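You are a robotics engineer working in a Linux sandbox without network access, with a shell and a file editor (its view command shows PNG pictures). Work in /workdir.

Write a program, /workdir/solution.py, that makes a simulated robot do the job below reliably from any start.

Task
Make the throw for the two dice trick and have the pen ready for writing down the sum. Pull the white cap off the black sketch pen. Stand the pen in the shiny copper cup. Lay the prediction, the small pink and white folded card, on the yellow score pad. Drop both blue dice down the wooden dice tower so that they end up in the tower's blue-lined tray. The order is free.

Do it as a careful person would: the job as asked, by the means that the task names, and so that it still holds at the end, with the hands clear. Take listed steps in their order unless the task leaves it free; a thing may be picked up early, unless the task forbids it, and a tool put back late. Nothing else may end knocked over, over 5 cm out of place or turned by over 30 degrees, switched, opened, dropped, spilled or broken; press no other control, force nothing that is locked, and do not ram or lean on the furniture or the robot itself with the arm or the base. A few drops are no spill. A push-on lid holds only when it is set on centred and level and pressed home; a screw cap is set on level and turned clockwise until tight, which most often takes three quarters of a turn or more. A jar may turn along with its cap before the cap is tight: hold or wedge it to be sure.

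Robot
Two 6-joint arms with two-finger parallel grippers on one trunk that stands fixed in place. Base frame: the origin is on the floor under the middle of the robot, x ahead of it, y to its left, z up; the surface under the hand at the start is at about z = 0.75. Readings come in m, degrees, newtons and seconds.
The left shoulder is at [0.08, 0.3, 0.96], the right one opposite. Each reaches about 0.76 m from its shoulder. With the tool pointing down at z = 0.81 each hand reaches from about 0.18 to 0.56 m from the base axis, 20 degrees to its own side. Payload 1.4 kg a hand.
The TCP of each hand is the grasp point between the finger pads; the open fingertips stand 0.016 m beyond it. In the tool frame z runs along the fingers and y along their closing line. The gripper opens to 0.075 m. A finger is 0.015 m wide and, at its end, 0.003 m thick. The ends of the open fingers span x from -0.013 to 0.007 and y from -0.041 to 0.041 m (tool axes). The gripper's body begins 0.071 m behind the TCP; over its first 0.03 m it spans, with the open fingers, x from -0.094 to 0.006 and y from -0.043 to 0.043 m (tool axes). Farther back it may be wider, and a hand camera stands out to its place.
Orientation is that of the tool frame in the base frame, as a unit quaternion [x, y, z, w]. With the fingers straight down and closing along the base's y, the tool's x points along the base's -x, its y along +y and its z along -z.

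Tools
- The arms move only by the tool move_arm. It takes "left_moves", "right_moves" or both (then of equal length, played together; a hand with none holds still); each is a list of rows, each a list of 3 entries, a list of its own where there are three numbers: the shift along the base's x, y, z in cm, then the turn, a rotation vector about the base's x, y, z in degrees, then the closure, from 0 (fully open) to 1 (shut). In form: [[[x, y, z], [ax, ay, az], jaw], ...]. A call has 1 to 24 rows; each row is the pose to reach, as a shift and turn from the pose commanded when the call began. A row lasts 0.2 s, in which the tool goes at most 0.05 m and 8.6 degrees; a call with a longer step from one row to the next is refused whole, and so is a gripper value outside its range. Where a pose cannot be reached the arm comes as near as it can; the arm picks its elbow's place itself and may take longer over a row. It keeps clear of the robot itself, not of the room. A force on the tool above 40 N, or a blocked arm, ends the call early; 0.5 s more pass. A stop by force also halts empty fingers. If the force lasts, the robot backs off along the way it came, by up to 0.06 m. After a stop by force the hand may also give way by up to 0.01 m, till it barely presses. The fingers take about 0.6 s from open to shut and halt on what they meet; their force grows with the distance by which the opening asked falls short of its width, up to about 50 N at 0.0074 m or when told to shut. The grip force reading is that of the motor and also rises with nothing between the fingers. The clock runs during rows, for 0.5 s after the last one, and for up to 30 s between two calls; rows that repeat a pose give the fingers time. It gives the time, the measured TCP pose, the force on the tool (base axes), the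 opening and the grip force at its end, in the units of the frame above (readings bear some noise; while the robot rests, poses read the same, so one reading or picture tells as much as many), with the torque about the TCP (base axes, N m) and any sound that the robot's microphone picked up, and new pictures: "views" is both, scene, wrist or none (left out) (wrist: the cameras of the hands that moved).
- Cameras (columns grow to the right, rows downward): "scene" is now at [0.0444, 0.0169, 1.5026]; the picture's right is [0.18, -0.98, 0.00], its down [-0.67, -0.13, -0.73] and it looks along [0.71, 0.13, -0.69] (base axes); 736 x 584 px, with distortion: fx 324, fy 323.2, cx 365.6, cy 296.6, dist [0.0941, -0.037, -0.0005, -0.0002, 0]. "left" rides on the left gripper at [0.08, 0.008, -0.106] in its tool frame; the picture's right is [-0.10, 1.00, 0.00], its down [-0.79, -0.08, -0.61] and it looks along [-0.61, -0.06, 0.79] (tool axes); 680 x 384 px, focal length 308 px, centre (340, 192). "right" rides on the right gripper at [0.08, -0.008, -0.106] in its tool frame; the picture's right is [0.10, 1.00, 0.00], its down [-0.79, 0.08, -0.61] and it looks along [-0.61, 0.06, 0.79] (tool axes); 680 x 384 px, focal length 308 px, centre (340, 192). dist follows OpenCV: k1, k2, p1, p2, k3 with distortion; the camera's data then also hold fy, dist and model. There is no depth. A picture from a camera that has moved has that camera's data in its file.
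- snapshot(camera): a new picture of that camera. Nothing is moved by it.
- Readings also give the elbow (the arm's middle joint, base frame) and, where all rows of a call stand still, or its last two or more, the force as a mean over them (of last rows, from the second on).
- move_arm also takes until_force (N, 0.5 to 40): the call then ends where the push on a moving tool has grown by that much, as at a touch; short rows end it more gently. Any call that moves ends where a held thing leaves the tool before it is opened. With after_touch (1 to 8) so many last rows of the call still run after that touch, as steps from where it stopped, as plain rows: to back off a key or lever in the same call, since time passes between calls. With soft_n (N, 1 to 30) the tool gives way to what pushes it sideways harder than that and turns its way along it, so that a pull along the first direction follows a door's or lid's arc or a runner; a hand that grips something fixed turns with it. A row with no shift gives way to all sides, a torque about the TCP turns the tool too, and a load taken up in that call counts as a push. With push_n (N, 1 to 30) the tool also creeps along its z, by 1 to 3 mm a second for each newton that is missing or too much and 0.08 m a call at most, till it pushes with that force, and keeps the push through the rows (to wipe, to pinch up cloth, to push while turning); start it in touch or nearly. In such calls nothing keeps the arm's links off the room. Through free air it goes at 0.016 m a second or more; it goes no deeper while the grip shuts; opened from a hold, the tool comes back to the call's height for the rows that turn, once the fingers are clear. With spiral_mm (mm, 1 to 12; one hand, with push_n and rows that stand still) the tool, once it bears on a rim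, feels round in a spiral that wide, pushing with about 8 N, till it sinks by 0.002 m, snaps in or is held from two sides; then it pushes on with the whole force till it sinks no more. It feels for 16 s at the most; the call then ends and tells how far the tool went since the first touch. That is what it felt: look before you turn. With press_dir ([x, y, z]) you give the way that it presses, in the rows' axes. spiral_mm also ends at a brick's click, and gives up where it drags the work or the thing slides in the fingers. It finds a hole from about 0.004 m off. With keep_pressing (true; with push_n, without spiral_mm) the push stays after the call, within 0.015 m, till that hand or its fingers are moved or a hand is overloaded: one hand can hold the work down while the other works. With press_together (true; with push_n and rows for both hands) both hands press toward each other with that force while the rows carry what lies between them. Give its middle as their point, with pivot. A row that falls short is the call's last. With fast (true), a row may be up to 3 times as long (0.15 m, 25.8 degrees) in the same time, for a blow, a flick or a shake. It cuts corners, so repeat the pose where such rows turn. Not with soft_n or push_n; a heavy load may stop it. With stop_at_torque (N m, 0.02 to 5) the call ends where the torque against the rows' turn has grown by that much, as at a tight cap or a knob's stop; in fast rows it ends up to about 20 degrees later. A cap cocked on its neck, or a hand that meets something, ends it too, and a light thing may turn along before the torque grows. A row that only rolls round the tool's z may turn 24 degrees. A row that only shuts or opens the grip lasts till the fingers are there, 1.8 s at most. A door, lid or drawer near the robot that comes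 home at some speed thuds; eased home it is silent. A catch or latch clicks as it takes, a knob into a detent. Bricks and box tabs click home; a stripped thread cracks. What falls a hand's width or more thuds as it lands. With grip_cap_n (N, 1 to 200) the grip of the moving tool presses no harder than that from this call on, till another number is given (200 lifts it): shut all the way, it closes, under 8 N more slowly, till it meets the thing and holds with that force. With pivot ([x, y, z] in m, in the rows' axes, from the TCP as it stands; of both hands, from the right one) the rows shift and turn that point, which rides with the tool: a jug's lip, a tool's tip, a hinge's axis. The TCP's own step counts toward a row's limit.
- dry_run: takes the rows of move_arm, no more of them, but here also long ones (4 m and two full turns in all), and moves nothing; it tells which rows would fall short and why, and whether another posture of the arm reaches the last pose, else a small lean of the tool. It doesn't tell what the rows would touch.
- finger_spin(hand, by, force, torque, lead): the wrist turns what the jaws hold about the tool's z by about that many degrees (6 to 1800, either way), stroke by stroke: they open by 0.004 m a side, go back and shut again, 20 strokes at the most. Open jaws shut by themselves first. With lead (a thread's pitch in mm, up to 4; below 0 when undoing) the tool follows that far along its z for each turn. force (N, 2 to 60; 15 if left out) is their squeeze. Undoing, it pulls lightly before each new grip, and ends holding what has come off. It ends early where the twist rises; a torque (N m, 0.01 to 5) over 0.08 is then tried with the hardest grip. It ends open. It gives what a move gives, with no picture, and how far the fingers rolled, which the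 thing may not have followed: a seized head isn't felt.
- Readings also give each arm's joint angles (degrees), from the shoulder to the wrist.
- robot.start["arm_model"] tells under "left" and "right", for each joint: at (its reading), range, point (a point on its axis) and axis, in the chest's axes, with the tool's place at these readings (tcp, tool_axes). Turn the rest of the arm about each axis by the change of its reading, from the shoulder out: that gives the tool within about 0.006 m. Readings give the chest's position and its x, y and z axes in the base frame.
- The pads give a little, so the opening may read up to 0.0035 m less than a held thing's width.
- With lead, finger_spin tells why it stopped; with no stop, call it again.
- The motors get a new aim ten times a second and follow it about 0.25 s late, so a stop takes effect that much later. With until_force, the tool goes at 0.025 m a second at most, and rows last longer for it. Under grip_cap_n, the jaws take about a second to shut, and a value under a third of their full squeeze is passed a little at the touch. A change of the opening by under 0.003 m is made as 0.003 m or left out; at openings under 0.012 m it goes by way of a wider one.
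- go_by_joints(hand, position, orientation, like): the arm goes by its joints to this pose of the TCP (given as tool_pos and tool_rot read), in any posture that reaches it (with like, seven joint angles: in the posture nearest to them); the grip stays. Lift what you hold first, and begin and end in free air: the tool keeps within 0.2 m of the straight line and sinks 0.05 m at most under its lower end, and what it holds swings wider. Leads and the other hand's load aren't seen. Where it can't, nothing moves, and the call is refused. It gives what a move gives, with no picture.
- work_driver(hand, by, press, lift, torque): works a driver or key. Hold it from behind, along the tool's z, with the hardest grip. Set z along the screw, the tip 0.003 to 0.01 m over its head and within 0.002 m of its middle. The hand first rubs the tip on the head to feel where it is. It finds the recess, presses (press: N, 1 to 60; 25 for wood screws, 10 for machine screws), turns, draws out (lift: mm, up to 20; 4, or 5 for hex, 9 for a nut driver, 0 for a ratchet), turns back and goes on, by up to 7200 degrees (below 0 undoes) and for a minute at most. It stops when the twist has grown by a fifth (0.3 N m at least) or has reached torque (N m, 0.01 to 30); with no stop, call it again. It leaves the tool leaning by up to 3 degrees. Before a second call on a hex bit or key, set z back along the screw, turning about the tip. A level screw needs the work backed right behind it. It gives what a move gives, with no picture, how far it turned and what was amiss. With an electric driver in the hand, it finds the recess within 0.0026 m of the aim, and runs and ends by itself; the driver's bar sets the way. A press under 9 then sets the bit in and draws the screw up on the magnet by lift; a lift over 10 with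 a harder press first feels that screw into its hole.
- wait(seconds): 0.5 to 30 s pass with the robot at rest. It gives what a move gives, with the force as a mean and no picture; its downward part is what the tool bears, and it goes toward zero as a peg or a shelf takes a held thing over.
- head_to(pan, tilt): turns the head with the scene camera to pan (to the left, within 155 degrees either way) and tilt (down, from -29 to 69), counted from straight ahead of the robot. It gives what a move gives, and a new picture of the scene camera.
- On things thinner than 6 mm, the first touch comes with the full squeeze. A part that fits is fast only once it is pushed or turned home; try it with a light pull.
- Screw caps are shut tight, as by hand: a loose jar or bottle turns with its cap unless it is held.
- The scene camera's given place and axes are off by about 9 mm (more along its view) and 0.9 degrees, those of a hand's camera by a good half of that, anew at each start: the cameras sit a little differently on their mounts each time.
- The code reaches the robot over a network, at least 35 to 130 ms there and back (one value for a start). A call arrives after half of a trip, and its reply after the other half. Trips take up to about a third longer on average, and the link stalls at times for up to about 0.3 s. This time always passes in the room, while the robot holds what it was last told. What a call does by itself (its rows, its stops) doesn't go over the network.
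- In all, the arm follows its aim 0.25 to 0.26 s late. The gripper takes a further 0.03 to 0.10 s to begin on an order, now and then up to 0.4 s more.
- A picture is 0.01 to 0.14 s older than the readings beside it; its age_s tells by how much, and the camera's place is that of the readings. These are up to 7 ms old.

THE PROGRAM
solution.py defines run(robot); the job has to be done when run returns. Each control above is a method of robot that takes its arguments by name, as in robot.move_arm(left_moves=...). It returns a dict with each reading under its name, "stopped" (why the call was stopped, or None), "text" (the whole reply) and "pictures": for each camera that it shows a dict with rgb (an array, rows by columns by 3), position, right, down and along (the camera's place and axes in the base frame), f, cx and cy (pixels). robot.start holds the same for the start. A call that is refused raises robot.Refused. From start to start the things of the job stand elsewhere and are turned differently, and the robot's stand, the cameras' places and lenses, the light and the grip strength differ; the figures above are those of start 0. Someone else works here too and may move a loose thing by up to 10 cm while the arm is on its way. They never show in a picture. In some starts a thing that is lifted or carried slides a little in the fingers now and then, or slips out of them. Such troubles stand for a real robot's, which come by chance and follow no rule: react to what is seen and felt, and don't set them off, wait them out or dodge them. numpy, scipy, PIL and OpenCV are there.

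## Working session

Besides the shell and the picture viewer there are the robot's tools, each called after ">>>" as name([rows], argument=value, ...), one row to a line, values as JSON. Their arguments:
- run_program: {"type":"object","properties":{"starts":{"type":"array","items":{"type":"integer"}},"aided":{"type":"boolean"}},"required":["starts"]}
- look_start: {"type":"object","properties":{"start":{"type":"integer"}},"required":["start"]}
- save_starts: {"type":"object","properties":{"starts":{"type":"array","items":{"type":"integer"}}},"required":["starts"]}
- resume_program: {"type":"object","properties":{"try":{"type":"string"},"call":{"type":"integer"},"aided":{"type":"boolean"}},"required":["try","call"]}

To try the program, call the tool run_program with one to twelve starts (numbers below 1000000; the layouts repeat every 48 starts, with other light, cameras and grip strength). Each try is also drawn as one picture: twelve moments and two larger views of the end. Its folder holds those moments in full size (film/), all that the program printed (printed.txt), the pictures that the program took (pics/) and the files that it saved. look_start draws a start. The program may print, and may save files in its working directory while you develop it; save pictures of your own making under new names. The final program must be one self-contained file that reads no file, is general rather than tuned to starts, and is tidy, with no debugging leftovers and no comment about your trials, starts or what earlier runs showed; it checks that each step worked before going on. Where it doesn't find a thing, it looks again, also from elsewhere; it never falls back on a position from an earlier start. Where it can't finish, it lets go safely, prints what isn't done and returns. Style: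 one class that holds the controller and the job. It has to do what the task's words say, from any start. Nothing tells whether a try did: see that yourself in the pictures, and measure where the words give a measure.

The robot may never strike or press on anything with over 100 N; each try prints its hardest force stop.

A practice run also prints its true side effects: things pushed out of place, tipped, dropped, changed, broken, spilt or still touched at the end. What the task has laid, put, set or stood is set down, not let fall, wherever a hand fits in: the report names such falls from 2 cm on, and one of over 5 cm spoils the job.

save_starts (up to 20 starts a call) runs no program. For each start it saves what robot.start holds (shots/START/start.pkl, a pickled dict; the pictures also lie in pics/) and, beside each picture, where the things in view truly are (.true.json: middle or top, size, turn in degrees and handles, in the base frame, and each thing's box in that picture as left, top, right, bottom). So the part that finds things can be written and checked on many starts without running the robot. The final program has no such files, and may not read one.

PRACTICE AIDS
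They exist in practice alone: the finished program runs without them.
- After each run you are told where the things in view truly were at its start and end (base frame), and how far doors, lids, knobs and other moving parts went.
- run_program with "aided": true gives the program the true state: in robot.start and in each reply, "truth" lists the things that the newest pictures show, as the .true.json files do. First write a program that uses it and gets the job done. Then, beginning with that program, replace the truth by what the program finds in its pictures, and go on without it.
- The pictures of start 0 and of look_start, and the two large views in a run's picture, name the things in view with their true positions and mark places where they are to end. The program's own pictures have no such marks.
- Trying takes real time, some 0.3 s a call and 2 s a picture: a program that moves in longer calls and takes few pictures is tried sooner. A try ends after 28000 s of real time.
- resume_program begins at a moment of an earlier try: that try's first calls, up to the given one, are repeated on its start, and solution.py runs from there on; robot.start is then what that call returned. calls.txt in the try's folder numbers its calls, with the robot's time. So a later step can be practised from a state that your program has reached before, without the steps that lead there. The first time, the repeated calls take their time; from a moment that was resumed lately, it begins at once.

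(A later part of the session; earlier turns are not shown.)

```bash
cd /workdir; cat src/c_vision.py src/d_things.py
```

```text
# ---------------------------------------------------------------------------- pictures

def ramp(values, low, high):
    return np.clip((values - low) / (high - low), 0, 1)


def disc(radius):
    return cv2.getStructuringElement(cv2.MORPH_ELLIPSE, (2 * radius + 1,) * 2)


def make_view(picture, zoom=1):
    """A picture without lens distortion, split into log colour ratios and brightness."""
    lens = np.array([[picture["f"], 0, picture["cx"]], [0, picture.get("fy", picture["f"]), picture["cy"]], [0, 0, 1]])
    rgb = np.asarray(picture["rgb"], np.float32)
    zoomed = np.diag([zoom, zoom, 1.0]) @ lens
    if zoom != 1 or "dist" in picture:
        size = (rgb.shape[1] * zoom, rgb.shape[0] * zoom)
        maps = cv2.initUndistortRectifyMap(lens, np.array(picture.get("dist", [0.0] * 5), float), None, zoomed,
                                           size, cv2.CV_32FC1)
        rgb = cv2.remap(rgb, *maps, cv2.INTER_LINEAR)
    smooth = cv2.GaussianBlur(rgb, (0, 0), 0.9) + 4
    return {"lens": zoomed, "red": np.log(smooth[..., 0] / smooth[..., 1]), "light": smooth[..., 1].copy(),
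            "warm": np.log(smooth[..., 1] / smooth[..., 2]), "colours": {}, "grounds": {}, "zoom": zoom,
            "valid": np.ones(rgb.shape[:2], np.float32), "at": np.array(picture["position"], float),
            "axes": np.array([picture["right"], picture["down"], picture["along"]], float)}


def project(view, points):
    seen = (points - view["at"]) @ view["axes"].T @ view["lens"].T
    return seen[..., :2] / np.maximum(seen[..., 2:], 0.005)


def sight_lines(view, pixels):
    """Directions, in the camera's own axes, through pixels."""
    return np.c_[pixels, np.ones(len(pixels))] @ np.linalg.inv(view["lens"]).T


def onto_level(at, directions, height):
    return at + directions * (height - at[2]) / np.minimum(directions[:, 2:], -1e-3)


def map_points(cells):
    return np.c_[MAP_CORNER + MAP_CELL * np.asarray(cells, float), np.full(len(cells), TABLE)]


def map_range(point):
    """The distance of each cell of the map from a point."""
    rows, columns = np.ogrid[:MAP_SHAPE[0], :MAP_SHAPE[1]]
    row, column = (point[:2] - MAP_CORNER) / MAP_CELL
    return np.hypot(rows - row, columns - column) * MAP_CELL


def map_distance(taken):
    """The distance of each cell of the map from the nearest one that is taken."""
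    return cv2.distanceTransform(np.uint8(~taken), cv2.DIST_L2, 5).clip(0, 500) * MAP_CELL


def map_cells(points):
    cells = np.rint((np.atleast_2d(points)[:, :2] - MAP_CORNER) / MAP_CELL).astype(int)
    return tuple(np.clip(cells, 0, np.array(MAP_SHAPE) - 1).T)


def to_map(view, image, height=TABLE):
    """An image laid flat on a level plane: rows run along x, columns along y."""
    plane = np.array([[0, MAP_CELL, MAP_CORNER[0]], [MAP_CELL, 0, MAP_CORNER[1]], [0, 0, height]])
    plane[:, 2] -= view["at"]
    warp = view["lens"] @ view["axes"] @ plane
    flat = cv2.warpPerspective(image, warp, MAP_SHAPE[::-1], flags=cv2.INTER_LINEAR | cv2.WARP_INVERSE_MAP)
    rows, columns = np.ogrid[:MAP_SHAPE[0], :MAP_SHAPE[1]]
    return flat * (warp[2, 0] * columns + warp[2, 1] * rows + warp[2, 2] > 0.02)


def paint(image, view, solids, value, margin=0):
    """Draws the outlines of convex solids, filled, into an image."""
    for solid in solids:
        ahead = solid[(solid - view["at"]) @ view["axes"][2] > 0.01]
        if len(ahead):
            hull = cv2.convexHull(np.clip(project(view, ahead), -4000, 4000).astype(np.int32))
            cv2.fillConvexPoly(image, hull, value)
            cv2.polylines(image, [hull], True, value, 2 * margin + 1)
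    return image


def bare_table(view):
    red, warm = view["red"], view["warm"]
    bare = (red > 0.24) & (red + warm < 1.3) & (warm > -0.3) & (warm < np.minimum(1.2 * red - 0.1, 0.45))
    return bare.astype(np.float32) * view["valid"]


def table_points(view):
    """Points all over the table top: the convex hull of the largest stretch of its colour."""
    bare = cv2.morphologyEx(bare_table(view).astype(np.uint8), cv2.MORPH_OPEN, np.ones((13, 13)))
    outline = max(cv2.findContours(bare, cv2.RETR_EXTERNAL, cv2.CHAIN_APPROX_SIMPLE)[0], key=cv2.contourArea)
    inside = cv2.fillConvexPoly(np.zeros_like(bare), cv2.convexHull(outline), 1)
    pixels = np.argwhere(inside[::6, ::6])[:, ::-1] * 6
    return onto_level(view["at"], sight_lines(view, pixels) @ view["axes"], TABLE)


def table_pattern(view, farthest=2.0):
    """The table top's mottling on the map, with even contrast, and where it is known."""
    known = to_map(view, cv2.erode(bare_table(view), np.ones((9, 9)))) > 0.99
    known = (known & (map_range(view["at"]) < farthest)).astype(np.float32)
    red = to_map(view, view["red"]).astype(np.float32)

    def local_mean(image, size):
        return cv2.GaussianBlur(image * known, (0, 0), size) / (cv2.GaussianBlur(known, (0, 0), size) + 1e-3)

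    detail = local_mean(red, 1.2) - local_mean(red, 4.5)
    return np.clip(detail / (local_mean(np.abs(detail), 8) + 0.003), -2.5, 2.5) * known, known


def match_patches(seen, reference, reach, most=70, half=14):
    """Map cells of patches of one table pattern, and where they lie in another."""
    (pattern, known), (target, target_known) = seen, reference
    size, border = 2 * half + 1, half + reach
    usable = (cv2.blur(known, (size, size)) > 0.7) & (cv2.blur(target_known, (size, size)) > 0.5)
    target = np.pad(target, border)
    cells = np.argwhere(usable[half:-half:6, half:-half:6]) * 6 + half
    sources, found = [], []
    for row, column in cells[np.random.default_rng(0).permutation(len(cells))[:most]]:
        fit = cv2.matchTemplate(target[row:row + 2 * border + 1, column:column + 2 * border + 1],
                                pattern[row - half:row + half + 1, column - half:column + half + 1],
                                cv2.TM_CCOEFF_NORMED)
        i, j = np.unravel_index(fit.argmax(), fit.shape)
        if fit[i, j] > 0.4 and 0 < min(i, j) and max(i, j) < 2 * reach:
            peak = [(a - c) / (2 * min(a - 2 * b + c, -1e-6)) for a, b, c in (fit[i - 1:i + 2, j], fit[i, j - 1:j + 2])]
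            sources.append((row, column))
            found.append((row + i - reach + peak[0], column + j - reach + peak[1]))
    return np.array(sources, float), np.array(found, float)


def agreeing_matches(sources, found, tolerance):
    """Only the matches that one view of a plane explains."""
    if len(sources) < 10:
        return [], []
    _, agree = cv2.findHomography(sources, found, cv2.RANSAC, tolerance)
    agree = np.zeros(len(sources), bool) if agree is None else agree.ravel() > 0
    if agree.sum() < max(10, 0.3 * len(sources)):
        return [], []
    return map_points(sources[agree]), map_points(found[agree])


def climb(score, start, steps, rounds=4):
    """Pattern search for a high score; returns the score and its place."""
    best, steps = np.array(start, float), np.array(steps, float)
    top, tried = score(best), set()
    moves = [move for move in product(*[(1, -1, 0) if step else (0,) for step in steps]) if 0 < np.abs(move).sum() < 3]
    for _ in range(rounds):
        for _ in range(12):
            before = top
            for move in moves:
                trial = best + move * steps
                if (key := tuple(trial.round(7))) not in tried and (value := score(trial)) > top:
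                    top, best = value, trial
                tried.add(key)
            if top == before:
                break
        steps = steps / 2
    return top, best


def sample(image, pixels):
    pixels = np.asarray(pixels, np.float32).reshape(-1, 1, 2)
    return cv2.remap(image, pixels, None, cv2.INTER_LINEAR, borderMode=cv2.BORDER_REPLICATE)[:, 0]


def camera_shift(views, mount):
    """How far a hand's camera sits from its given place, from the outline of the open fingers, and how clear that is."""
    corners = np.array([(6, 21.3, -45), (6, 7.3, -10), (6, 5.4, 0), (6, 3.4, 12), (6, 1.5, 15.5), (2, 0, 15.3),
                        (-4, 0, 14), (-15, 0, 4), (-29, 0, -9.5)]) / 1000 + [0, FULL_OPENING / 2, 0]
    stations = np.linspace(0, len(corners) - 1, 57)
    outline = np.stack([np.interp(stations, np.arange(len(corners)), corners[:, k]) for k in range(3)], axis=1)
    images = [np.dstack([view["red"], view["warm"], 0.3 * np.log(view["light"])]) for view in views]

    def contrast(shift, gap):
        steps = []
        for side in (1, -1):
            edge = project({"at": mount[0] + shift, "axes": mount[1], "lens": views[0]["lens"]}, outline * [1, side, 1])
            along = np.gradient(edge, axis=0)
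            outward = gap * along[:, ::-1] * [-1, 1] / np.linalg.norm(along, axis=1, keepdims=True)
            steps += [sample(image, edge + outward) - sample(image, edge - outward) for image in images]
        return np.tanh(np.linalg.norm(steps, axis=-1) / 0.35).mean()

    grid = np.array(list(product(range(-5, 6), range(-5, 6), range(-4, 5)))) * [0.0025, 0.0025, 0.006] @ mount[1]
    shift = max(grid, key=lambda s: contrast(s, 5.0))
    axes = mount[1] * [[1], [1], [3]]
    for gap, step in ((4.0, 0.001), (1.8, 0.0005)):
        quality, more = climb(lambda s: contrast(shift + s @ axes, gap), np.zeros(3), [step] * 3)
        shift = shift + more @ axes
    return shift, quality


# ---------------------------------------------------------------------------- things

def block(half, low, high, middle=(0.0, 0.0)):
    return box((-half[0], -half[1], low), (half[0], half[1], high)) + [*middle, 0.0]


def rod(start, end, radius):
    """A round rod that lies along x."""
    return np.vstack([ring(radius, x, 8)[:, ::-1] for x in (start, end)]) + CAP_RADIUS * UP


HINGE = np.array([(-CARD_HALF[0], -CARD_HALF[1], 0.001), (CARD_HALF[0], -CARD_HALF[1], 0.001)])
CARD = [block(CARD_HALF, 0, 0.001),
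        np.vstack([HINGE, HINGE + LEAF_LENGTH * rot_x(LEAF_SLOPE)[:, 1], HINGE + 0.026 * rot_x(45)[:, 1]])]
CUBE = block((DIE / 2, DIE / 2), 0, DIE)
THROW = CUBE + TRAY_FLOOR * UP
TOWER = [block((SHAFT_HALF, SHAFT_HALF), 0, SHAFT_HEIGHT, (0, SHAFT_MIDDLE)), block(TRAY_HALF, 0, TRAY_HEIGHT)]
LINING = block((TRAY_HALF[0] - TRAY_WALL, 0.07), 0.018, 0.018, (0, -0.055))
CUP = np.vstack([ring(CUP_FOOT, 0), ring(CUP_RIM, CUP_HEIGHT)])
PAD = block((PAD_HALF[0], PAD_HALF[1] + PAD_BINDING), 0, PAD_HEIGHT)
BARREL, PLUG = rod(0, PEN_LENGTH, PEN_RADIUS), rod(0, 0.005, PEN_RADIUS)
CAP = rod(-CAP_LENGTH / 2, CAP_LENGTH / 2, CAP_RADIUS)
CAP_ON = rod(BARREL_END, BARREL_END + CAP_LENGTH, CAP_RADIUS)
PEN = np.vstack([BARREL[:8], CAP_ON[8:]])

# body: its convex solids. parts: solids, colour and weight of what is matched in pictures. period: the turn
# after which it looks the same. mark: what stands out best. least: the likeness from which it counts as found.
Kind = namedtuple("Kind", "body parts period mark shade least")
KINDS = {
    "tower": Kind(TOWER, [(TOWER, "tower", 0.8), ([LINING], "lining", 0.2)], 360, TOWER[0], "wood", 0.45),
    "cup": Kind([CUP], [([ring(CUP_RIM, CUP_HEIGHT)], "copper", 1)], 0, block((0.03, 0.03), CUP_HEIGHT, CUP_HEIGHT),
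                "copper", 0.5),
    "pad": Kind([PAD], [([block(PAD_HALF, 0, PAD_HEIGHT)], "white", 1)], 180, block((0.06, 0.06), 0, 0), "white", 0.65),
    "die": Kind([CUBE], [([CUBE], "blue", 1)], 90, block((DIE / 2, DIE / 2), DIE / 2, DIE / 2), "blue", 0.45),
    "pen": Kind([PEN], [([PEN], "thin", 0.6), ([CAP_ON], "ivory", 0.4)], 360, PEN, "thin", 0.45),
    "barrel": Kind([BARREL], [([BARREL], "thin", 0.8), ([PLUG], "ivory", 0.2)], 360, BARREL, "thin", 0.45),
    "card": Kind(CARD, [(CARD, "pale", 1)], 360, block((0.017, 0.017), 0.01, 0.01), "pale", 0.58),
    "cap": Kind([CAP], [([CAP], "ivory", 1)], 180, CAP, "ivory", 0.55),
    "throw": Kind([THROW], [([THROW], "spotted", 1)], 90, block((DIE / 2, DIE / 2), DIE, DIE), "spotted", 0.2),
}
DICE = ("first die", "second die")


def kind_of(name):
    return KINDS[name.split()[-1]]


def body_of(name, place):
    return [placed(place, solid) for solid in kind_of(name).body]


def middle_of(name, place):
    return placed(place, kind_of(name).mark.mean(axis=0))


def bounds(name, place):
    """Blocks that cover a thing."""
    if name == "cup":
        return [(placed(place, (share - 1 / 6) * CUP_HEIGHT * UP), place[1], CUP_HEIGHT / 6 * UP,
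                 CUP_FOOT + share * (CUP_RIM - CUP_FOOT)) for share in (1 / 3, 2 / 3, 1)]
    return [(placed(place, (solid.min(axis=0) + solid.max(axis=0)) / 2), place[1], np.ptp(solid, axis=0) / 2, 0.0)
            for solid in kind_of(name).body]


def ground(view, name):
    """A channel of a view as it would be with nothing on the table."""
    if name not in view["grounds"]:
        bare = bare_table(view)
        small = [cv2.resize(image, None, fx=0.125, fy=0.125, interpolation=cv2.INTER_AREA)
                 for image in (view[name] * bare, bare)]
        total, weight = (cv2.GaussianBlur(image, (0, 0), 3) + 0.02 * cv2.GaussianBlur(image, (0, 0), 12) +
                         1e-4 * (image.mean() + 1e-3) for image in small)
        view["grounds"][name] = cv2.resize(total / weight, bare.shape[::-1])
    return view["grounds"][name]


def off_median(image):
    """How far each pixel, of values from -1 to 7, lies above the median of its neighbourhood."""
    small = cv2.resize(image, None, fx=0.5, fy=0.5, interpolation=cv2.INTER_AREA)
    median = cv2.medianBlur(np.uint8(np.clip(32 * small + 32.5, 0, 255)), 27)
    return image - cv2.resize(median.astype(np.float32) / 32 - 1, image.shape[::-1])


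def colour(view, name):
    """How well each pixel has a named colour, from 0 to 1."""
    red, warm, light = view["red"], view["warm"], view["light"]
    halo = disc(view["zoom"])
    recipes = {
        "grey": lambda: ramp(red / ground(view, "red"), 0.85, 0.5) * ramp(red + warm, -0.6, -0.3),
        "gain": lambda: light / ground(view, "light"),
        "pale": lambda: cv2.erode(colour(view, "grey") * ramp(colour(view, "gain"), 0.9, 1.3), halo),
        "white": lambda: cv2.erode(colour(view, "grey") * ramp(colour(view, "gain"), 1.3, 1.9), halo),
        "dull": lambda: ramp(off_median(red), -0.08, -0.22),
        "thin": lambda: np.maximum(colour(view, "dull"), ramp(np.abs(off_median(np.log(light))), 0.25, 0.5)),
        "ivory": lambda: cv2.erode(ramp(off_median(np.log(light)), 0.25, 0.6) * ramp(red, 0.4, 0.25), halo),
        "lining": lambda: ramp(red + warm, 0.1, -0.3),
        "blue": lambda: cv2.morphologyEx(colour(view, "lining"), cv2.MORPH_CLOSE, np.ones((5, 5))),
        "pips": lambda: ramp(cv2.morphologyEx(np.log(light), cv2.MORPH_TOPHAT, disc(4)), 0.12, 0.3) * colour(view, "blue"),
        "spotted": lambda: cv2.erode(cv2.dilate(colour(view, "pips"), disc(6)), disc(3)),
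        "copper": lambda: ramp(red + warm - ground(view, "red") - ground(view, "warm"), 0.2, 0.55) * ramp(red, 0.4, 0.6),
        "wood": lambda: ramp(warm - red - ground(view, "warm") + ground(view, "red"), 0.1, 0.25) * ramp(red, 0.06, 0.14),
        "tower": lambda: np.maximum(colour(view, "wood"), ramp(red + warm, 0.3, 0.0) * ramp(colour(view, "gain"), 2, 1.5)),
    }
    if name not in view["colours"]:
        view["colours"][name] = recipes[name]().astype(np.float32)
    return view["colours"][name]


def evidence(view, solids, name, unsure=()):
    """A colour's vote and the share that can be seen, within the outlines of convex solids and round them."""
    outlines = [project(view, solid) for solid in solids]
    corners = np.vstack(outlines)
    band = int(np.clip(0.25 * np.sqrt(cv2.contourArea(cv2.convexHull(corners.astype(np.float32)))), 4, 18))
    low, high = corners.min(axis=0).astype(int) - band - 1, corners.max(axis=0).astype(int) + band + 2
    start, end = np.maximum(low, 0), np.minimum(high, view["valid"].shape[::-1])
    if (end <= start).any() or (high - low).max() > 1200:
        return np.zeros((2, 2))
    inside, around = np.zeros((2, *(high - low)[::-1]), np.uint8)
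    for outline in outlines:
        hull = cv2.convexHull(np.rint((outline - low) * 16).astype(np.int32))
        cv2.fillConvexPoly(inside, hull, 255, cv2.LINE_AA, 4)
        cv2.polylines(around, [hull], True, 255, 2 * band, cv2.LINE_AA, 4)
    around = cv2.subtract(around, inside)
    for solid in unsure:
        cv2.fillConvexPoly(around, cv2.convexHull(np.rint(project(view, solid) - low).astype(np.int32)), 0)
    window = np.s_[start[1]:end[1], start[0]:end[0]]
    crop = np.s_[start[1] - low[1]:end[1] - low[1], start[0] - low[0]:end[0] - low[0]]
    valid = view["valid"][window]
    vote = (colour(view, name)[window] - 0.5) * valid
    return np.array([[np.vdot(image, mask[crop].astype(np.float32)) / (cv2.sumElems(mask)[0] + 1) for image in (vote, valid)]
                     for mask in (inside, around)])


def match(votes):
    """From 0 to 1: how well the evidence says that a colour fills an outline and ends at it."""
    fill, spill = votes[:, 0] / np.maximum(votes[:, 1], 0.5)
    return (0.5 + fill) * (0.5 - spill) ** 2


def likeness(name, place, views):
    unsure = body_of(name, place) if name == "cup" else []
    return sum(weight * match(sum(evidence(view, [placed(place, solid) for solid in solids], shade, unsure) for view in views))
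               for solids, shade, weight in kind_of(name).parts)


def share_seen(name, place, views):
    return max(evidence(view, body_of(name, place), "gain")[0, 1] for view in views)


def fit_place(name, views, middle, headings=None, level=TABLE):
    """The best likeness and place of a thing whose mark lies near a point."""
    kind = kind_of(name)
    size, centre = np.ptp(kind.mark, axis=0)[:2], kind.mark.mean(axis=0)
    steps = np.r_[size / 4, np.clip(12 * size.min() / size.max(), 3, 12) * (kind.period > 0)]

    def improve(place, steps, rounds):
        def varied(values):
            return chain(place, lying(centre + [*values[:2], 0] - rot_z(values[2]) @ centre, values[2], 0.0))

        quality, values = climb(lambda values: likeness(name, varied(values), views), np.zeros(3), steps, rounds)
        return quality, varied(values)

    headings = np.arange(0, max(kind.period, 1), 30) if headings is None else headings
    rough = [improve(lying(middle - rot_z(heading) @ centre, heading, level), steps * [1, 1, 0], 2) for heading in headings]
    return max((improve(place, steps, 5) for _, place in sorted(rough, key=first)[-3:]), key=first)


def find(name, views, region, count=3):
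    """Likenesses and places of what looks like a thing in a region of the map."""
    kind = kind_of(name)
    half = np.ptp(kind.mark, axis=0)[:2] / 2 / MAP_CELL
    reach = int(1.8 * half.max()) + 4
    grid = np.stack(np.mgrid[-reach:reach + 1, -reach:reach + 1], axis=-1)
    turns = [0] if half[0] == half[1] else np.arange(0, 180, 25 * half[1] / half[0] + 4)
    low, high = TABLE + kind.mark[:, 2].min(), TABLE + kind.mark[:, 2].max()
    flat = np.mean([np.minimum(to_map(view, shade * view["valid"], low), 1 - to_map(view, (1 - shade) * view["valid"], high))
                    for view in views for shade in [colour(view, kind.shade)]], axis=0)
    answers = []
    for turn in turns:
        beyond = (np.abs(grid @ rot_z(turn)[:2, :2]) - half).max(axis=-1)
        inside, around = beyond < 0, (beyond > 1) & (beyond < 3 + 0.6 * half.min())
        answers.append(cv2.filter2D(flat, -1, (inside / inside.sum() - around / around.sum()).astype(np.float32)))
    best, found = np.max(answers, axis=0) * region, []
    while len(found) < count and best.max() > 0.12:
        cell = np.unravel_index(best.argmax(), best.shape)
        turn, middle = turns[np.argmax([answer[cell] for answer in answers])], map_points([cell])[0]
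        found.append(fit_place(name, views, middle, np.arange(turn, turn + kind.period, 180) if len(turns) > 1 else None))
        best[map_range(middle) < 0.008 + 1.4 * half.max() * MAP_CELL] = 0
    return found


# ---------------------------------------------------------------------------- grasps

def pinch(point, heading, tilt, floor=None):
    """The pose of the TCP, in a thing's frame, with the fingertips round a point and `floor` above its underside."""
    axes = tool_axes(heading, tilt)
    position = np.array(point, float) - axes @ (PINCH_IN_AIR if floor is None else PINCH)
    if floor is not None:
        position[2] = floor - (FINGERTIP @ axes.T)[:, 2].min()
    return position, axes


# Costs and grasps. The card is taken by the faces of its raised leaf, the pen with the fingertips on the table.
TILTS = (0, 15, 30, 42, 52)
DIE_GRASPS = [((wrap(heading, 90) / 20) ** 2 + tilt / 60, pinch((0, 0, DIE / 2), heading, tilt, 0.002))
              for heading in range(0, 360, 15) for tilt in TILTS if heading % 90 != 45]
CARD_GRASPS = [(abs(tilt) / 60, pinch((0, 0, 0.018), heading, tilt, 0.007))
               for heading in (0, 180) for tilt in (-30, -15) + TILTS]
PEN_GRASPS = [(tilt / 60, pinch((0.06, 0, PEN_RADIUS), heading, tilt, -0.002)) for heading in (0, 180) for tilt in TILTS]
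BUTT_GRASPS = [(abs(tilt - 40) / 20, pinch((0.024, 0, PEN_RADIUS), 0, tilt, -0.002)) for tilt in (35, 40, 48)]
CAP_GRASP = pinch((BARREL_END + 0.021, 0, CAP_RADIUS), 180, 52)
CAP_SEAT = np.array([BARREL_END + CAP_LENGTH / 2, 0.0, 0.0]), np.eye(3)
TIP_GRASP = pinch((BARREL_END - 0.012, 0, CAP_RADIUS), 180, 55)
NO_LOAD = np.zeros((0, 4))
OPENINGS = {"die": 0.05, "card": 0.048, "pen": 0.036, "barrel": 0.036, "cap": 0.03}
HELD_WIDTHS = {"die": (0.012, 0.027), "card": (0.004, 0.014), "pen": (0.003, 0.011), "barrel": (0.003, 0.011),
               "cap": (0.004, 0.013)}
RAKE_TIP = np.array([0.012, 0.0, -0.005])
STROKES = (0.07, 0.04, 0.025)
PULLS = (0.07, 0.1)


def opening_for(name):
    return OPENINGS[name.split()[-1]]


def load_spheres(name, grasp):
    """Spheres that mark out a held thing, in the tool frame."""
    points = np.vstack(kind_of(name).body)
    corners = box(points.min(axis=0), points.max(axis=0))
    centres = placed(undo(grasp), np.vstack([corners, (corners + corners.mean(axis=0)) / 2]))
    return np.c_[centres, np.full(len(centres), 0.001)]


def hardship(hand, pose, clearance, rise):
    """How awkward it is to come down onto a pose; infinite where it can't be done."""
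    postures = []
    for step in {0.0, rise}:
        postures.append(solve(hand, *raised(pose, step)))
        if postures[-1] is None:
            return np.inf
    gap, slack = min(map(clearance, postures)), np.minimum(postures - JOINT_LOW, JOINT_HIGH - postures).min()
    return np.inf if gap < 0.002 else 3 * ramp(gap, 0.025, 0.0) ** 2 + ramp(slack, 15, 0)
```

```bash
cd /workdir; cat src/e_core.py src/f_motion.py
```

```text
class DiceTrick:
    """Controls the robot and does the job."""

    def __init__(self, robot):
        self.robot = robot
        self.reading = robot.start
        self.random = np.random.default_rng(0)
        self.errors = np.zeros(len(ERROR_SIZE))
        self.certainty = np.diag(1 / ERROR_SIZE)
        self.play = {hand: np.zeros(6) for hand in HANDS}
        self.aim = {hand: self.read_joints(hand) for hand in HANDS}
        self.closure = {hand: 0.0 for hand in HANDS}
        self.given_mount = {hand: self.read_mount(hand) for hand in HANDS}
        self.given_head = self.backdrop = self.table = None
        self.work_area = self.room = self.clutter = None
        self.places, self.held = {}, {}
        self.doubts = []
        self.capped = True
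        self.delivered = Counter()
        self.parts = {"both dice down the tower, into its tray": (self.dice_are_thrown, self.throw_die),
                      "the card on the pad": (self.card_is_laid, self.lay_card),
                      "the cap off the pen and the pen in the cup": (self.pen_is_stood, self.stand_pen)}
        self.part, self.done = None, {}
        self.setbacks, self.past_setbacks = 0, Counter()

    # ------------------------------------------------------------------------ calibration

    def read_joints(self, hand):
        return np.delete(np.array(self.reading[hand + "_joint angles"], float), 2)

    def read_mount(self, hand):
        picture = self.reading["pictures"][hand]
        axes = Rotation.from_quat(self.reading[hand + "_tool_rot"]).as_matrix()
        return ((np.array(picture["position"]) - self.reading[hand + "_tool_pos"]) @ axes,
                np.array([picture["right"], picture["down"], picture["along"]]) @ axes)

    def opening(self, hand):
        return self.reading[hand + "_width"]

    def holds(self, hand):
        return self.opening(hand) > 0.002

    def offsets(self, hand, joints):
        return joint_errors(self.errors[ERROR_PART[hand]], gravity_torques(hand, joints)) + self.play[hand]

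    def joints(self, hand):
        read = self.read_joints(hand)
        return read + self.offsets(hand, read)

    def pose(self, hand):
        return forward(hand, self.joints(hand))

    def mount(self, hand):
        """Place and axes of a hand's camera in the tool frame."""
        errors, (at, axes) = self.errors[ERROR_PART[hand]], self.given_mount[hand]
        return at + errors[15:] @ axes, axes @ rot_vector(errors[12:15]).T

    def camera(self, name):
        """Place and axes of a camera in the base frame."""
        if name == "scene":
            errors, (at, axes) = self.errors[ERROR_PART[name]], self.given_head
            return {"at": at + errors[3:] @ axes, "axes": axes @ rot_vector(errors[:3]).T}
        (position, tool), (at, axes) = self.pose(name), self.mount(name)
        return {"at": position + tool @ at, "axes": axes @ tool.T}

    def refine(self, hand, misfit):
        """Fits the errors, and the present play of one arm, to a measurement and to all earlier ones.

        Returns the square root of the errors' information matrix with the measurement in it.
        """
        before, sizes = self.errors.copy(), np.r_[JOINT_PLAY, ERROR_SIZE]

        def residuals(values):
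            self.play[hand], self.errors = np.split(values * sizes, [6])
            play = np.sign(values[:6]) * np.sqrt(4 * np.log1p(values[:6] ** 2 / 4))
            return np.r_[play, self.certainty @ (self.errors - before), misfit()]

        fit = least_squares(residuals, np.r_[np.zeros(6), before] / sizes, method="lm", xtol=1e-4, ftol=1e-4)
        residuals(fit.x)
        return np.linalg.qr(fit.jac / sizes, mode="r")[6:, 6:]

    def calibrate_mount(self, hand, views):
        """Measures the camera's place on the hand from pictures of the open fingers."""
        given, axes = self.given_mount[hand][0], self.mount(hand)[1]
        shift, quality = camera_shift(views, (given, axes))
        if quality > 0.45:
            seen, noise = axes @ (given + shift), [0.0004, 0.0004, 0.0015]
            self.certainty = self.refine(hand, lambda: (self.mount(hand)[1] @ self.mount(hand)[0] - seen) / noise)

    def register(self, hand, view):
        """Refines the calibration by laying a hand's picture of the table over the head's."""
        before = self.errors.copy()
        for reach, tolerance in ((32, 4.0), (6, 1.2)):
            view.update(self.camera(hand))
            self.backdrop.update(self.camera("scene"))
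            seen, known = agreeing_matches(*match_patches(table_pattern(view, 0.42), table_pattern(self.backdrop), reach),
                                           tolerance)
            self.errors = before
            if not len(seen):
                continue
            lines = {hand: (seen - view["at"]) @ view["axes"].T,
                     "scene": (known - self.backdrop["at"]) @ self.backdrop["axes"].T}
            noise = np.sqrt(len(seen) / 10) * (0.0007 + 0.004 * np.linalg.norm(seen - view["at"], axis=1))[:, None]

            def misfit():
                ends = [onto_level(camera["at"], lines[name] @ camera["axes"], TABLE)
                        for name in lines for camera in [self.camera(name)]]
                return ((ends[0] - ends[1])[:, :2] / noise).ravel()

            certainty = self.refine(hand, misfit)
        if len(seen) and length(np.r_[self.certainty @ (self.errors - before), self.play[hand] / JOINT_PLAY]) < 7:
            self.certainty = certainty
        else:
            self.errors, self.play[hand] = before, np.zeros(6)
        view.update(self.camera(hand))

    def prepare(self):
        """Clears the head's sight of the table and calibrates the cameras and arms against one another."""
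        for hand in HANDS:
            self.drive(hand, [solve(hand, np.array([0.27, 0.3 * SIDE[hand], 0.93]), tool_axes(0)), PARKED])
        self.reading = self.robot.head_to(pan=0, tilt=55)
        self.backdrop = make_view(self.reading["pictures"]["scene"], 2)
        self.given_head = self.backdrop["at"], self.backdrop["axes"]
        self.table = table_points(self.backdrop)
        parked, self.reading = self.reading, self.robot.start
        views = {hand: [self.hand_view(hand)] for hand in HANDS}
        self.reading = parked
        self.survey()
        for hand in HANDS:
            for point in ((0.45, 0.0), (0.65, 0.12 * SIDE[hand])):
                if self.go_to_see(hand, lying(point, 0)[0]):
                    views[hand].append(self.look(hand))
            self.calibrate_mount(hand, views[hand])
        self.backdrop.update(self.camera("scene"))
        self.table = table_points(self.backdrop)

    # ------------------------------------------------------------------------ seeing

    def mask_robot(self, view, own=None):
        """Leaves only that part of a view valid which shows the table, or things in front of it."""
        view["valid"] = paint(np.zeros_like(view["valid"]), view, [self.table], 1)
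        for hand in HANDS:
            fingers = [placed(self.pose(hand), solid) for solid in finger_solids(self.opening(hand))]
            paint(view["valid"], view, fingers + ([] if hand == own else arm_solids(hand, self.joints(hand))), 0, 5)
        return view

    def hand_view(self, hand, calibrate=True):
        """The latest picture of a hand's camera, with its true pose."""
        view = self.mask_robot({**make_view(self.reading["pictures"][hand]), **self.camera(hand)}, hand)
        if calibrate:
            self.register(hand, view)
        return self.mask_robot(view, hand)

    def look(self, hand, calibrate=True):
        self.send(hand, [self.aim[hand]] * 2, views="wrist")
        return self.hand_view(hand, calibrate)

    def look_ahead(self):
        picture = self.robot.snapshot(camera="scene")["pictures"]["scene"]
        return self.mask_robot({**make_view(picture, 2), **self.camera("scene")})

    def in_hand(self, hand):
        return chain(self.pose(hand), undo(self.held[hand][1]))

    def without_others(self, name, views):
        """The views with every other known thing, but for the flat pad, blanked out."""
        things = {**self.places, **{held[0]: self.in_hand(hand) for hand, held in self.held.items()}}
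        solids = [solid for other, place in things.items() if other not in (name, "pad") for solid in body_of(other, place)]
        return [{**view, "valid": paint(view["valid"].copy(), view, solids, 0, 5)} for view in views]

    def note(self, name, place):
        """Keeps a thing's place; what the head saw there is no unknown clutter."""
        self.places[name] = place
        self.backdrop.update(self.camera("scene"))
        shadow = paint(np.zeros_like(self.backdrop["valid"]), self.backdrop, body_of(name, place), 1, 16)
        self.clutter &= to_map(self.backdrop, shadow) == 0

    def locate(self, name, views, turns=(0,)):
        """Finds a thing in views, near its last place and `turns` from it if it has one; tells whether it did."""
        views, last = self.without_others(name, views), self.places.get(name)
        if last is None:
            fits = find(name, views, self.work_area, 4)
        else:
            middle = middle_of(name, last)
            fits = [(quality - 0.1, place) for quality, place in find(name, views, self.work_area & (map_range(middle) < 0.15), 2)]
            fits.append(fit_place(name, views, middle, heading_of(last[1][:, 0]) + np.array(turns)))
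        fits = [(quality - 0.08 * sum(kind is kind_of(name) and length(point - middle_of(name, place)) < 0.03
                                      for kind, point in self.doubts), place) for quality, place in fits]
        quality, place = max(fits, key=first, default=(0, None))
        if quality > kind_of(name).least:
            self.note(name, place)
        return quality > kind_of(name).least

    def survey(self):
        """Finds all things afresh with the arms out of the way; what the head can't see keeps its place."""
        for hand in HANDS:
            self.park(hand)
        view, known, self.places = self.look_ahead(), self.places, {}
        bare, seen = to_map(view, bare_table(view)) > 0.5, to_map(view, view["valid"]) > 0.5
        taken = cv2.morphologyEx(np.uint8(seen & ~bare), cv2.MORPH_OPEN, np.ones((3, 3))) > 0
        self.room = map_distance(taken | ~seen)
        self.work_area = (map_distance(~seen) > 0.02) & (map_range(np.array([0.35, 0.0])) < 0.57)
        self.clutter = cv2.morphologyEx(cv2.morphologyEx(np.uint8(taken), cv2.MORPH_CLOSE, np.ones((9, 9))),
                                        cv2.MORPH_OPEN, np.ones((7, 7))) > 0
        for name in ("tower", "cup", "pad", *DICE, *(["pen"] if self.capped else ["barrel", "cap"]), "card"):
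            if not self.locate(name, [view]) and name in known:
                is_double = name in DICE and any(length(known[name][0] - place[0]) < 0.03 for place in self.places.values())
                if not is_double and share_seen(name, known[name], self.without_others(name, [view])) < 0.6:
                    self.note(name, known[name])
        return view

    def go_to_see(self, hand, point):
        """Brings a hand's camera to where it has a clear sight of a point, if there is such a place."""
        solids = [solid for solid in self.obstacles() if solid_distance(solid, point[None])[0] > 0]
        options = []
        for swing, tilt, distance in product(range(-75, 76, 25), (-15, 0, 15, 30), (0.26, 0.32, 0.4)):
            heading = bearing_from(hand, point) + swing
            axes = tool_axes(heading, tilt)
            camera = point - distance * axes @ SIGHT
            position = camera - axes @ self.mount(hand)[0]
            hidden = any(solid_distance(solid, np.linspace(point, camera, 12)[1:]).min() < 0.012 for solid in solids)
            if position[2] > TABLE + CUP_HEIGHT + 0.03:
                glare = max(np.sin(np.radians(heading)), 0) * (tilt + 25) / 30
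                options.append((8 * distance + abs(tilt) / 30 + abs(swing) / 90 + glare + 3 * hidden, (position, axes)))
        pose = self.easiest(hand, options, self.clearance_test(hand, spare=0.02), 0.0)[1]
        if pose is not None:
            self.travel(hand, pose)
        return pose is not None

    def watch(self, hand, name, calibrate=True, turns=(0,)):
        """Looks with a hand and the head; renews the place of a thing and of any other that has been moved.

        Returns the views if the thing was made out; raises where it is plainly gone.
        """
        views = [self.look(hand, calibrate), self.look_ahead()]

        def is_fainter(other, limit):
            place, clear = self.places[other], self.without_others(other, views)
            return share_seen(other, place, clear) > 0.5 and likeness(other, place, clear) < limit

        for other in list(self.places):
            if other != name and is_fainter(other, 0.3):
                self.locate(other, views)
        if self.locate(name, views, turns):
            return views
        if is_fainter(name, 0.2):
            self.doubt(name)
        return []

    def doubt(self, name):
        self.doubts.append((kind_of(name), middle_of(name, self.places.pop(name))))
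        raise RuntimeError(f"the {name} is not where it was seen")

    def has_stayed(self, hand, name):
        """A last look from close by: tells whether a thing is still where the hand is going for it."""
        before = self.places[name]
        self.watch(hand, name, calibrate=False)
        after = self.places[name]
        turn = wrap(heading_of(after[1][:, 0]) - heading_of(before[1][:, 0]), 180) if name in ("card", "pen", "barrel") else 0
        stayed = length(middle_of(name, after) - middle_of(name, before)) < (0.015 if name != "tower" else 0.02) and abs(turn) < 25
        if stayed:
            self.places[name] = before
        return stayed

    def need(self, *names):
        """Searches with the hands' cameras for things that the head doesn't find."""
        spots = [np.array([x, y, TABLE]) for y in (0.36, 0.1, -0.16, -0.42) for x in ((0.42, 0.66) if y in (0.36, -0.16) else (0.68, 0.42))]
        spots = [point for kind, point in self.doubts[-1:]] + spots
        for spot in spots:
            missing, hand = [name for name in names if name not in self.places], nearer_hand(spot)
            if not missing:
                return
            if self.go_to_see(hand, spot):
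                view = self.look(hand)
                for name in missing:
                    self.locate(name, [view])
        for name in names:
            if name not in self.places:
                self.setbacks += MOST_SETBACKS // 2
                raise RuntimeError(f"the {name} is nowhere to be seen")

    # ------------------------------------------------------------------------ motion

    def obstacles(self, without=()):
        solids = [solid for name, place in self.places.items() if name not in without for solid in bounds(name, place)]
        if "cup" in self.places and self.delivered["cup"] and "left" not in self.held:
            solids.append((placed(self.places["cup"], 0.1 * UP), np.eye(3), 0.02 * UP, 0.055))
        return solids

    def clearance_test(self, hand, opening=None, load=None, without=(), low=False, partner=False, spare=0.0):
        """A function of the joint angles that tells how far the arm and its load are from everything else.

        With `low` the fingertips and the load may touch the table; `spare` is taken off the distance.
        """
        if load is None:
            load = load_spheres(*self.held[hand]) if hand in self.held else NO_LOAD
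        on_hand = np.vstack([hand_spheres(self.opening(hand) if opening is None else opening, self.mount(hand)), load])
        allowed = 0.03 * low * ((np.hypot(on_hand[:, 0], on_hand[:, 2]) < 0.016) | (on_hand[:, 3] < 0.0015))
        solids, clutter = self.obstacles(without) + TRUNK, map_distance(self.clutter)
        other = HANDS[hand == "left"]
        beside = arm_spheres(other, self.joints(other), hand_spheres(self.opening(other), self.mount(other)))

        def clearance(joints):
            spheres = arm_spheres(hand, joints, on_hand)
            centres, heights = spheres[:, :3], spheres[:, 2] - TABLE
            gaps = [solid_distance(solid, centres) - MARGIN for solid in solids]
            gaps.append(np.hypot(clutter[map_cells(centres)], np.maximum(heights - CLUTTER_HEIGHT, 0)))
            gaps.append(heights + np.pad(allowed, (0, len(spheres) - len(allowed))))
            if partner:
                gaps.append((cdist(centres, beside[:, :3]) - beside[:, 3]).min(axis=1))
            return float((np.min(gaps, axis=0) - spheres[:, 3]).min()) - spare

        return clearance

    def easiest(self, hand, options, clearance, rise=HOVER):
        """Of (cost, pose) options, the one that the hand takes most easily from above, with its cost."""
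        best = np.inf, None
        varied = [(cost + self.random.uniform(0, 0.4 * self.setbacks), pose) for cost, pose in options]
        for cost, pose in sorted(varied, key=first):
            if cost < best[0]:
                best = min(best, (cost + hardship(hand, pose, clearance, rise), pose), key=first)
        return best

    def route(self, hand, goal, growth):
        """Joint waypoints from here to a goal that keep clear of everything, or None.

        Near its ends the route may be as tight as they are; from there the gap has to widen at a rate of `growth`.
        """
        start, clearance = self.joints(hand), self.clearance_test(hand, partner=True)
        ends = [(forward(hand, joints), clearance(joints)) for joints in (start, goal)]

        def is_free(joints):
            position = forward(hand, joints)[0]
            need = min(gap - 0.003 + growth * length(position - pose[0]) for pose, gap in ends)
            return clearance(joints) > min(need, 0.03)

        nodes = [start, goal]
        for ((position, axes), _), rise, back in product(ends, (0.04, 0.1), (0.0, 0.05, 0.12)):
            nodes.append(solve(hand, position + rise * UP - back * axes[:, 2], axes))
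        for extra in (0, 40, 150):
            for _ in range(extra):
                bearing, out, height, tilt, roll = self.random.uniform([-80, 0.2, 0.9, 0, -90], [50, 0.55, 1.15, 80, 90])
                bearing *= -SIDE[hand]
                position = np.r_[(arm_base(hand) + out * rot_z(bearing)[:, 0])[:2], height]
                nodes.append(solve(hand, position, tool_axes(bearing, tilt, roll * (1 - tilt / 90))))
            nodes = nodes[:2] + [joints for joints in nodes[2:] if joints is not None and is_free(joints)]
            costs, checked = cdist(nodes * JOINT_SWEEP, nodes * JOINT_SWEEP) + 0.02, set()
            while np.isfinite((search := dijkstra(costs, indices=1, return_predecessors=True))[0][0]):
                order = [0]
                while order[-1] != 1:
                    order.append(search[1][order[-1]])
                for i, j in zip(order, order[1:]):
                    if (i, j) not in checked:
                        steps = np.linspace(nodes[i], nodes[j], int(costs[i, j] / 0.012) + 2)[1:-1]
                        if not all(map(is_free, self.random.permutation(steps))):
                            costs[i, j] = costs[j, i] = 0
                            break
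                        checked.add((i, j))
                else:
                    return [nodes[i] for i in order[1:]]
        return None

    def send(self, hand, aims, **options):
        """One call of the robot, with a row for each set of joint aims."""
        position, axes = forward(hand, self.aim[hand])
        rows = [[(100 * (to - position)).tolist(), turn_between(axes, turned).tolist(), self.closure[hand]]
                for to, turned in (forward(hand, aim) for aim in aims)]
        self.reading = self.robot.move_arm(**{hand + "_moves": rows}, **options)
        self.aim[hand] = self.read_joints(hand) if self.reading["stopped"] else aims[-1]
        return self.reading["stopped"]

    def drive(self, hand, waypoints, pace=1.0, **options):
        """Follows true joint waypoints, with a lead against friction; returns why it was stopped, if it was."""
        path, aims, way = [self.read_joints(hand)], [self.aim[hand]], np.zeros(6)
        for joints in waypoints:
            joints = joints - self.offsets(hand, joints)
            count = int(np.abs(joints - path[-1]).max() / 1.5) + 1
            moving = np.abs(joints - path[-1]) > 0.04
            way = np.where(moving, np.sign(joints - path[-1]), way)
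            lead = np.where(moving, way * JOINT_FRICTION, aims[-1] - path[-1])
            path += list(np.linspace(path[-1], joints, count + 1)[1:])
            aims += [joints + lead for joints in path[-count:]]
        poses = [forward(hand, aim) for aim in aims]
        efforts = np.cumsum([0] + [max(length(b[0] - a[0]) / 0.04, length(turn_between(a[1], b[1])) / 7.5,
                                       np.abs(step).max() / 7.0, 1e-6) / pace
                                   for a, b, step in zip(poses, poses[1:], np.diff(aims, axis=0))])
        left = np.r_[0, 0.02, 0.1, 0.35, np.arange(0.9, efforts[-1])]
        stations = efforts[-1] - left[left < efforts[-1]][::-1]
        rows = np.stack([np.interp(stations, efforts, column) for column in np.transpose(aims)], axis=1)
        for part in np.array_split(rows, (len(rows) + 23) // 24):
            if stopped := self.send(hand, part, **options):
                return stopped
        return None

    def follow(self, hand, waypoints, pace=1.0):
        if stopped := self.drive(hand, waypoints, pace):
            raise RuntimeError(f"the {hand} arm was stopped: {stopped}")

    def glide(self, hand, pose, pace=0.5, settle=False):
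        """Moves the TCP straight to a pose; with `settle`, corrects what friction leaves of the way."""
        position, axes = self.pose(hand)
        turn = turn_between(axes, pose[1])
        shares = np.linspace(0, 1, int(length(pose[0] - position) / 0.015) + 2)[1:]
        waypoints = [inverse(hand, position + share * (pose[0] - position), rot_vector(share * turn) @ axes) for share in shares]
        if any(joints is None for joints in waypoints):
            raise RuntimeError(f"the {hand} arm can't reach")
        self.follow(hand, waypoints, pace)
        for _ in range(2 * settle):
            if length(self.pose(hand)[0] - pose[0]) > 0.0018:
                self.follow(hand, waypoints[-1:], pace)

    def cross(self, hand, goal):
        """Goes to joint angles by a free route."""
        waypoints = self.route(hand, goal, 0.25) or self.route(hand, goal, 0.05)
        if waypoints is None:
            raise RuntimeError(f"the {hand} arm finds no free way")
        self.play[hand] = np.zeros(6)
        self.follow(hand, waypoints)

    def park(self, hand):
        if np.abs(self.joints(hand) - PARKED).max() > 8:
            self.cross(hand, PARKED)

    def travel(self, hand, pose):
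        """Goes to a pose of the TCP; the other arm makes room unless it holds something."""
        other = HANDS[hand == "left"]
        if other not in self.held:
            self.park(other)
        goal = solve(hand, *pose)
        if goal is None:
            raise RuntimeError(f"the {hand} arm can't reach")
        self.cross(hand, goal)

    def grip(self, hand, opening):
        """Opens or shuts the fingers and returns the opening that they reach."""
        self.closure[hand] = float(np.clip(1 - opening / FULL_OPENING, 0, 1))
        self.send(hand, [self.aim[hand]] * 2)
        return self.opening(hand)
```

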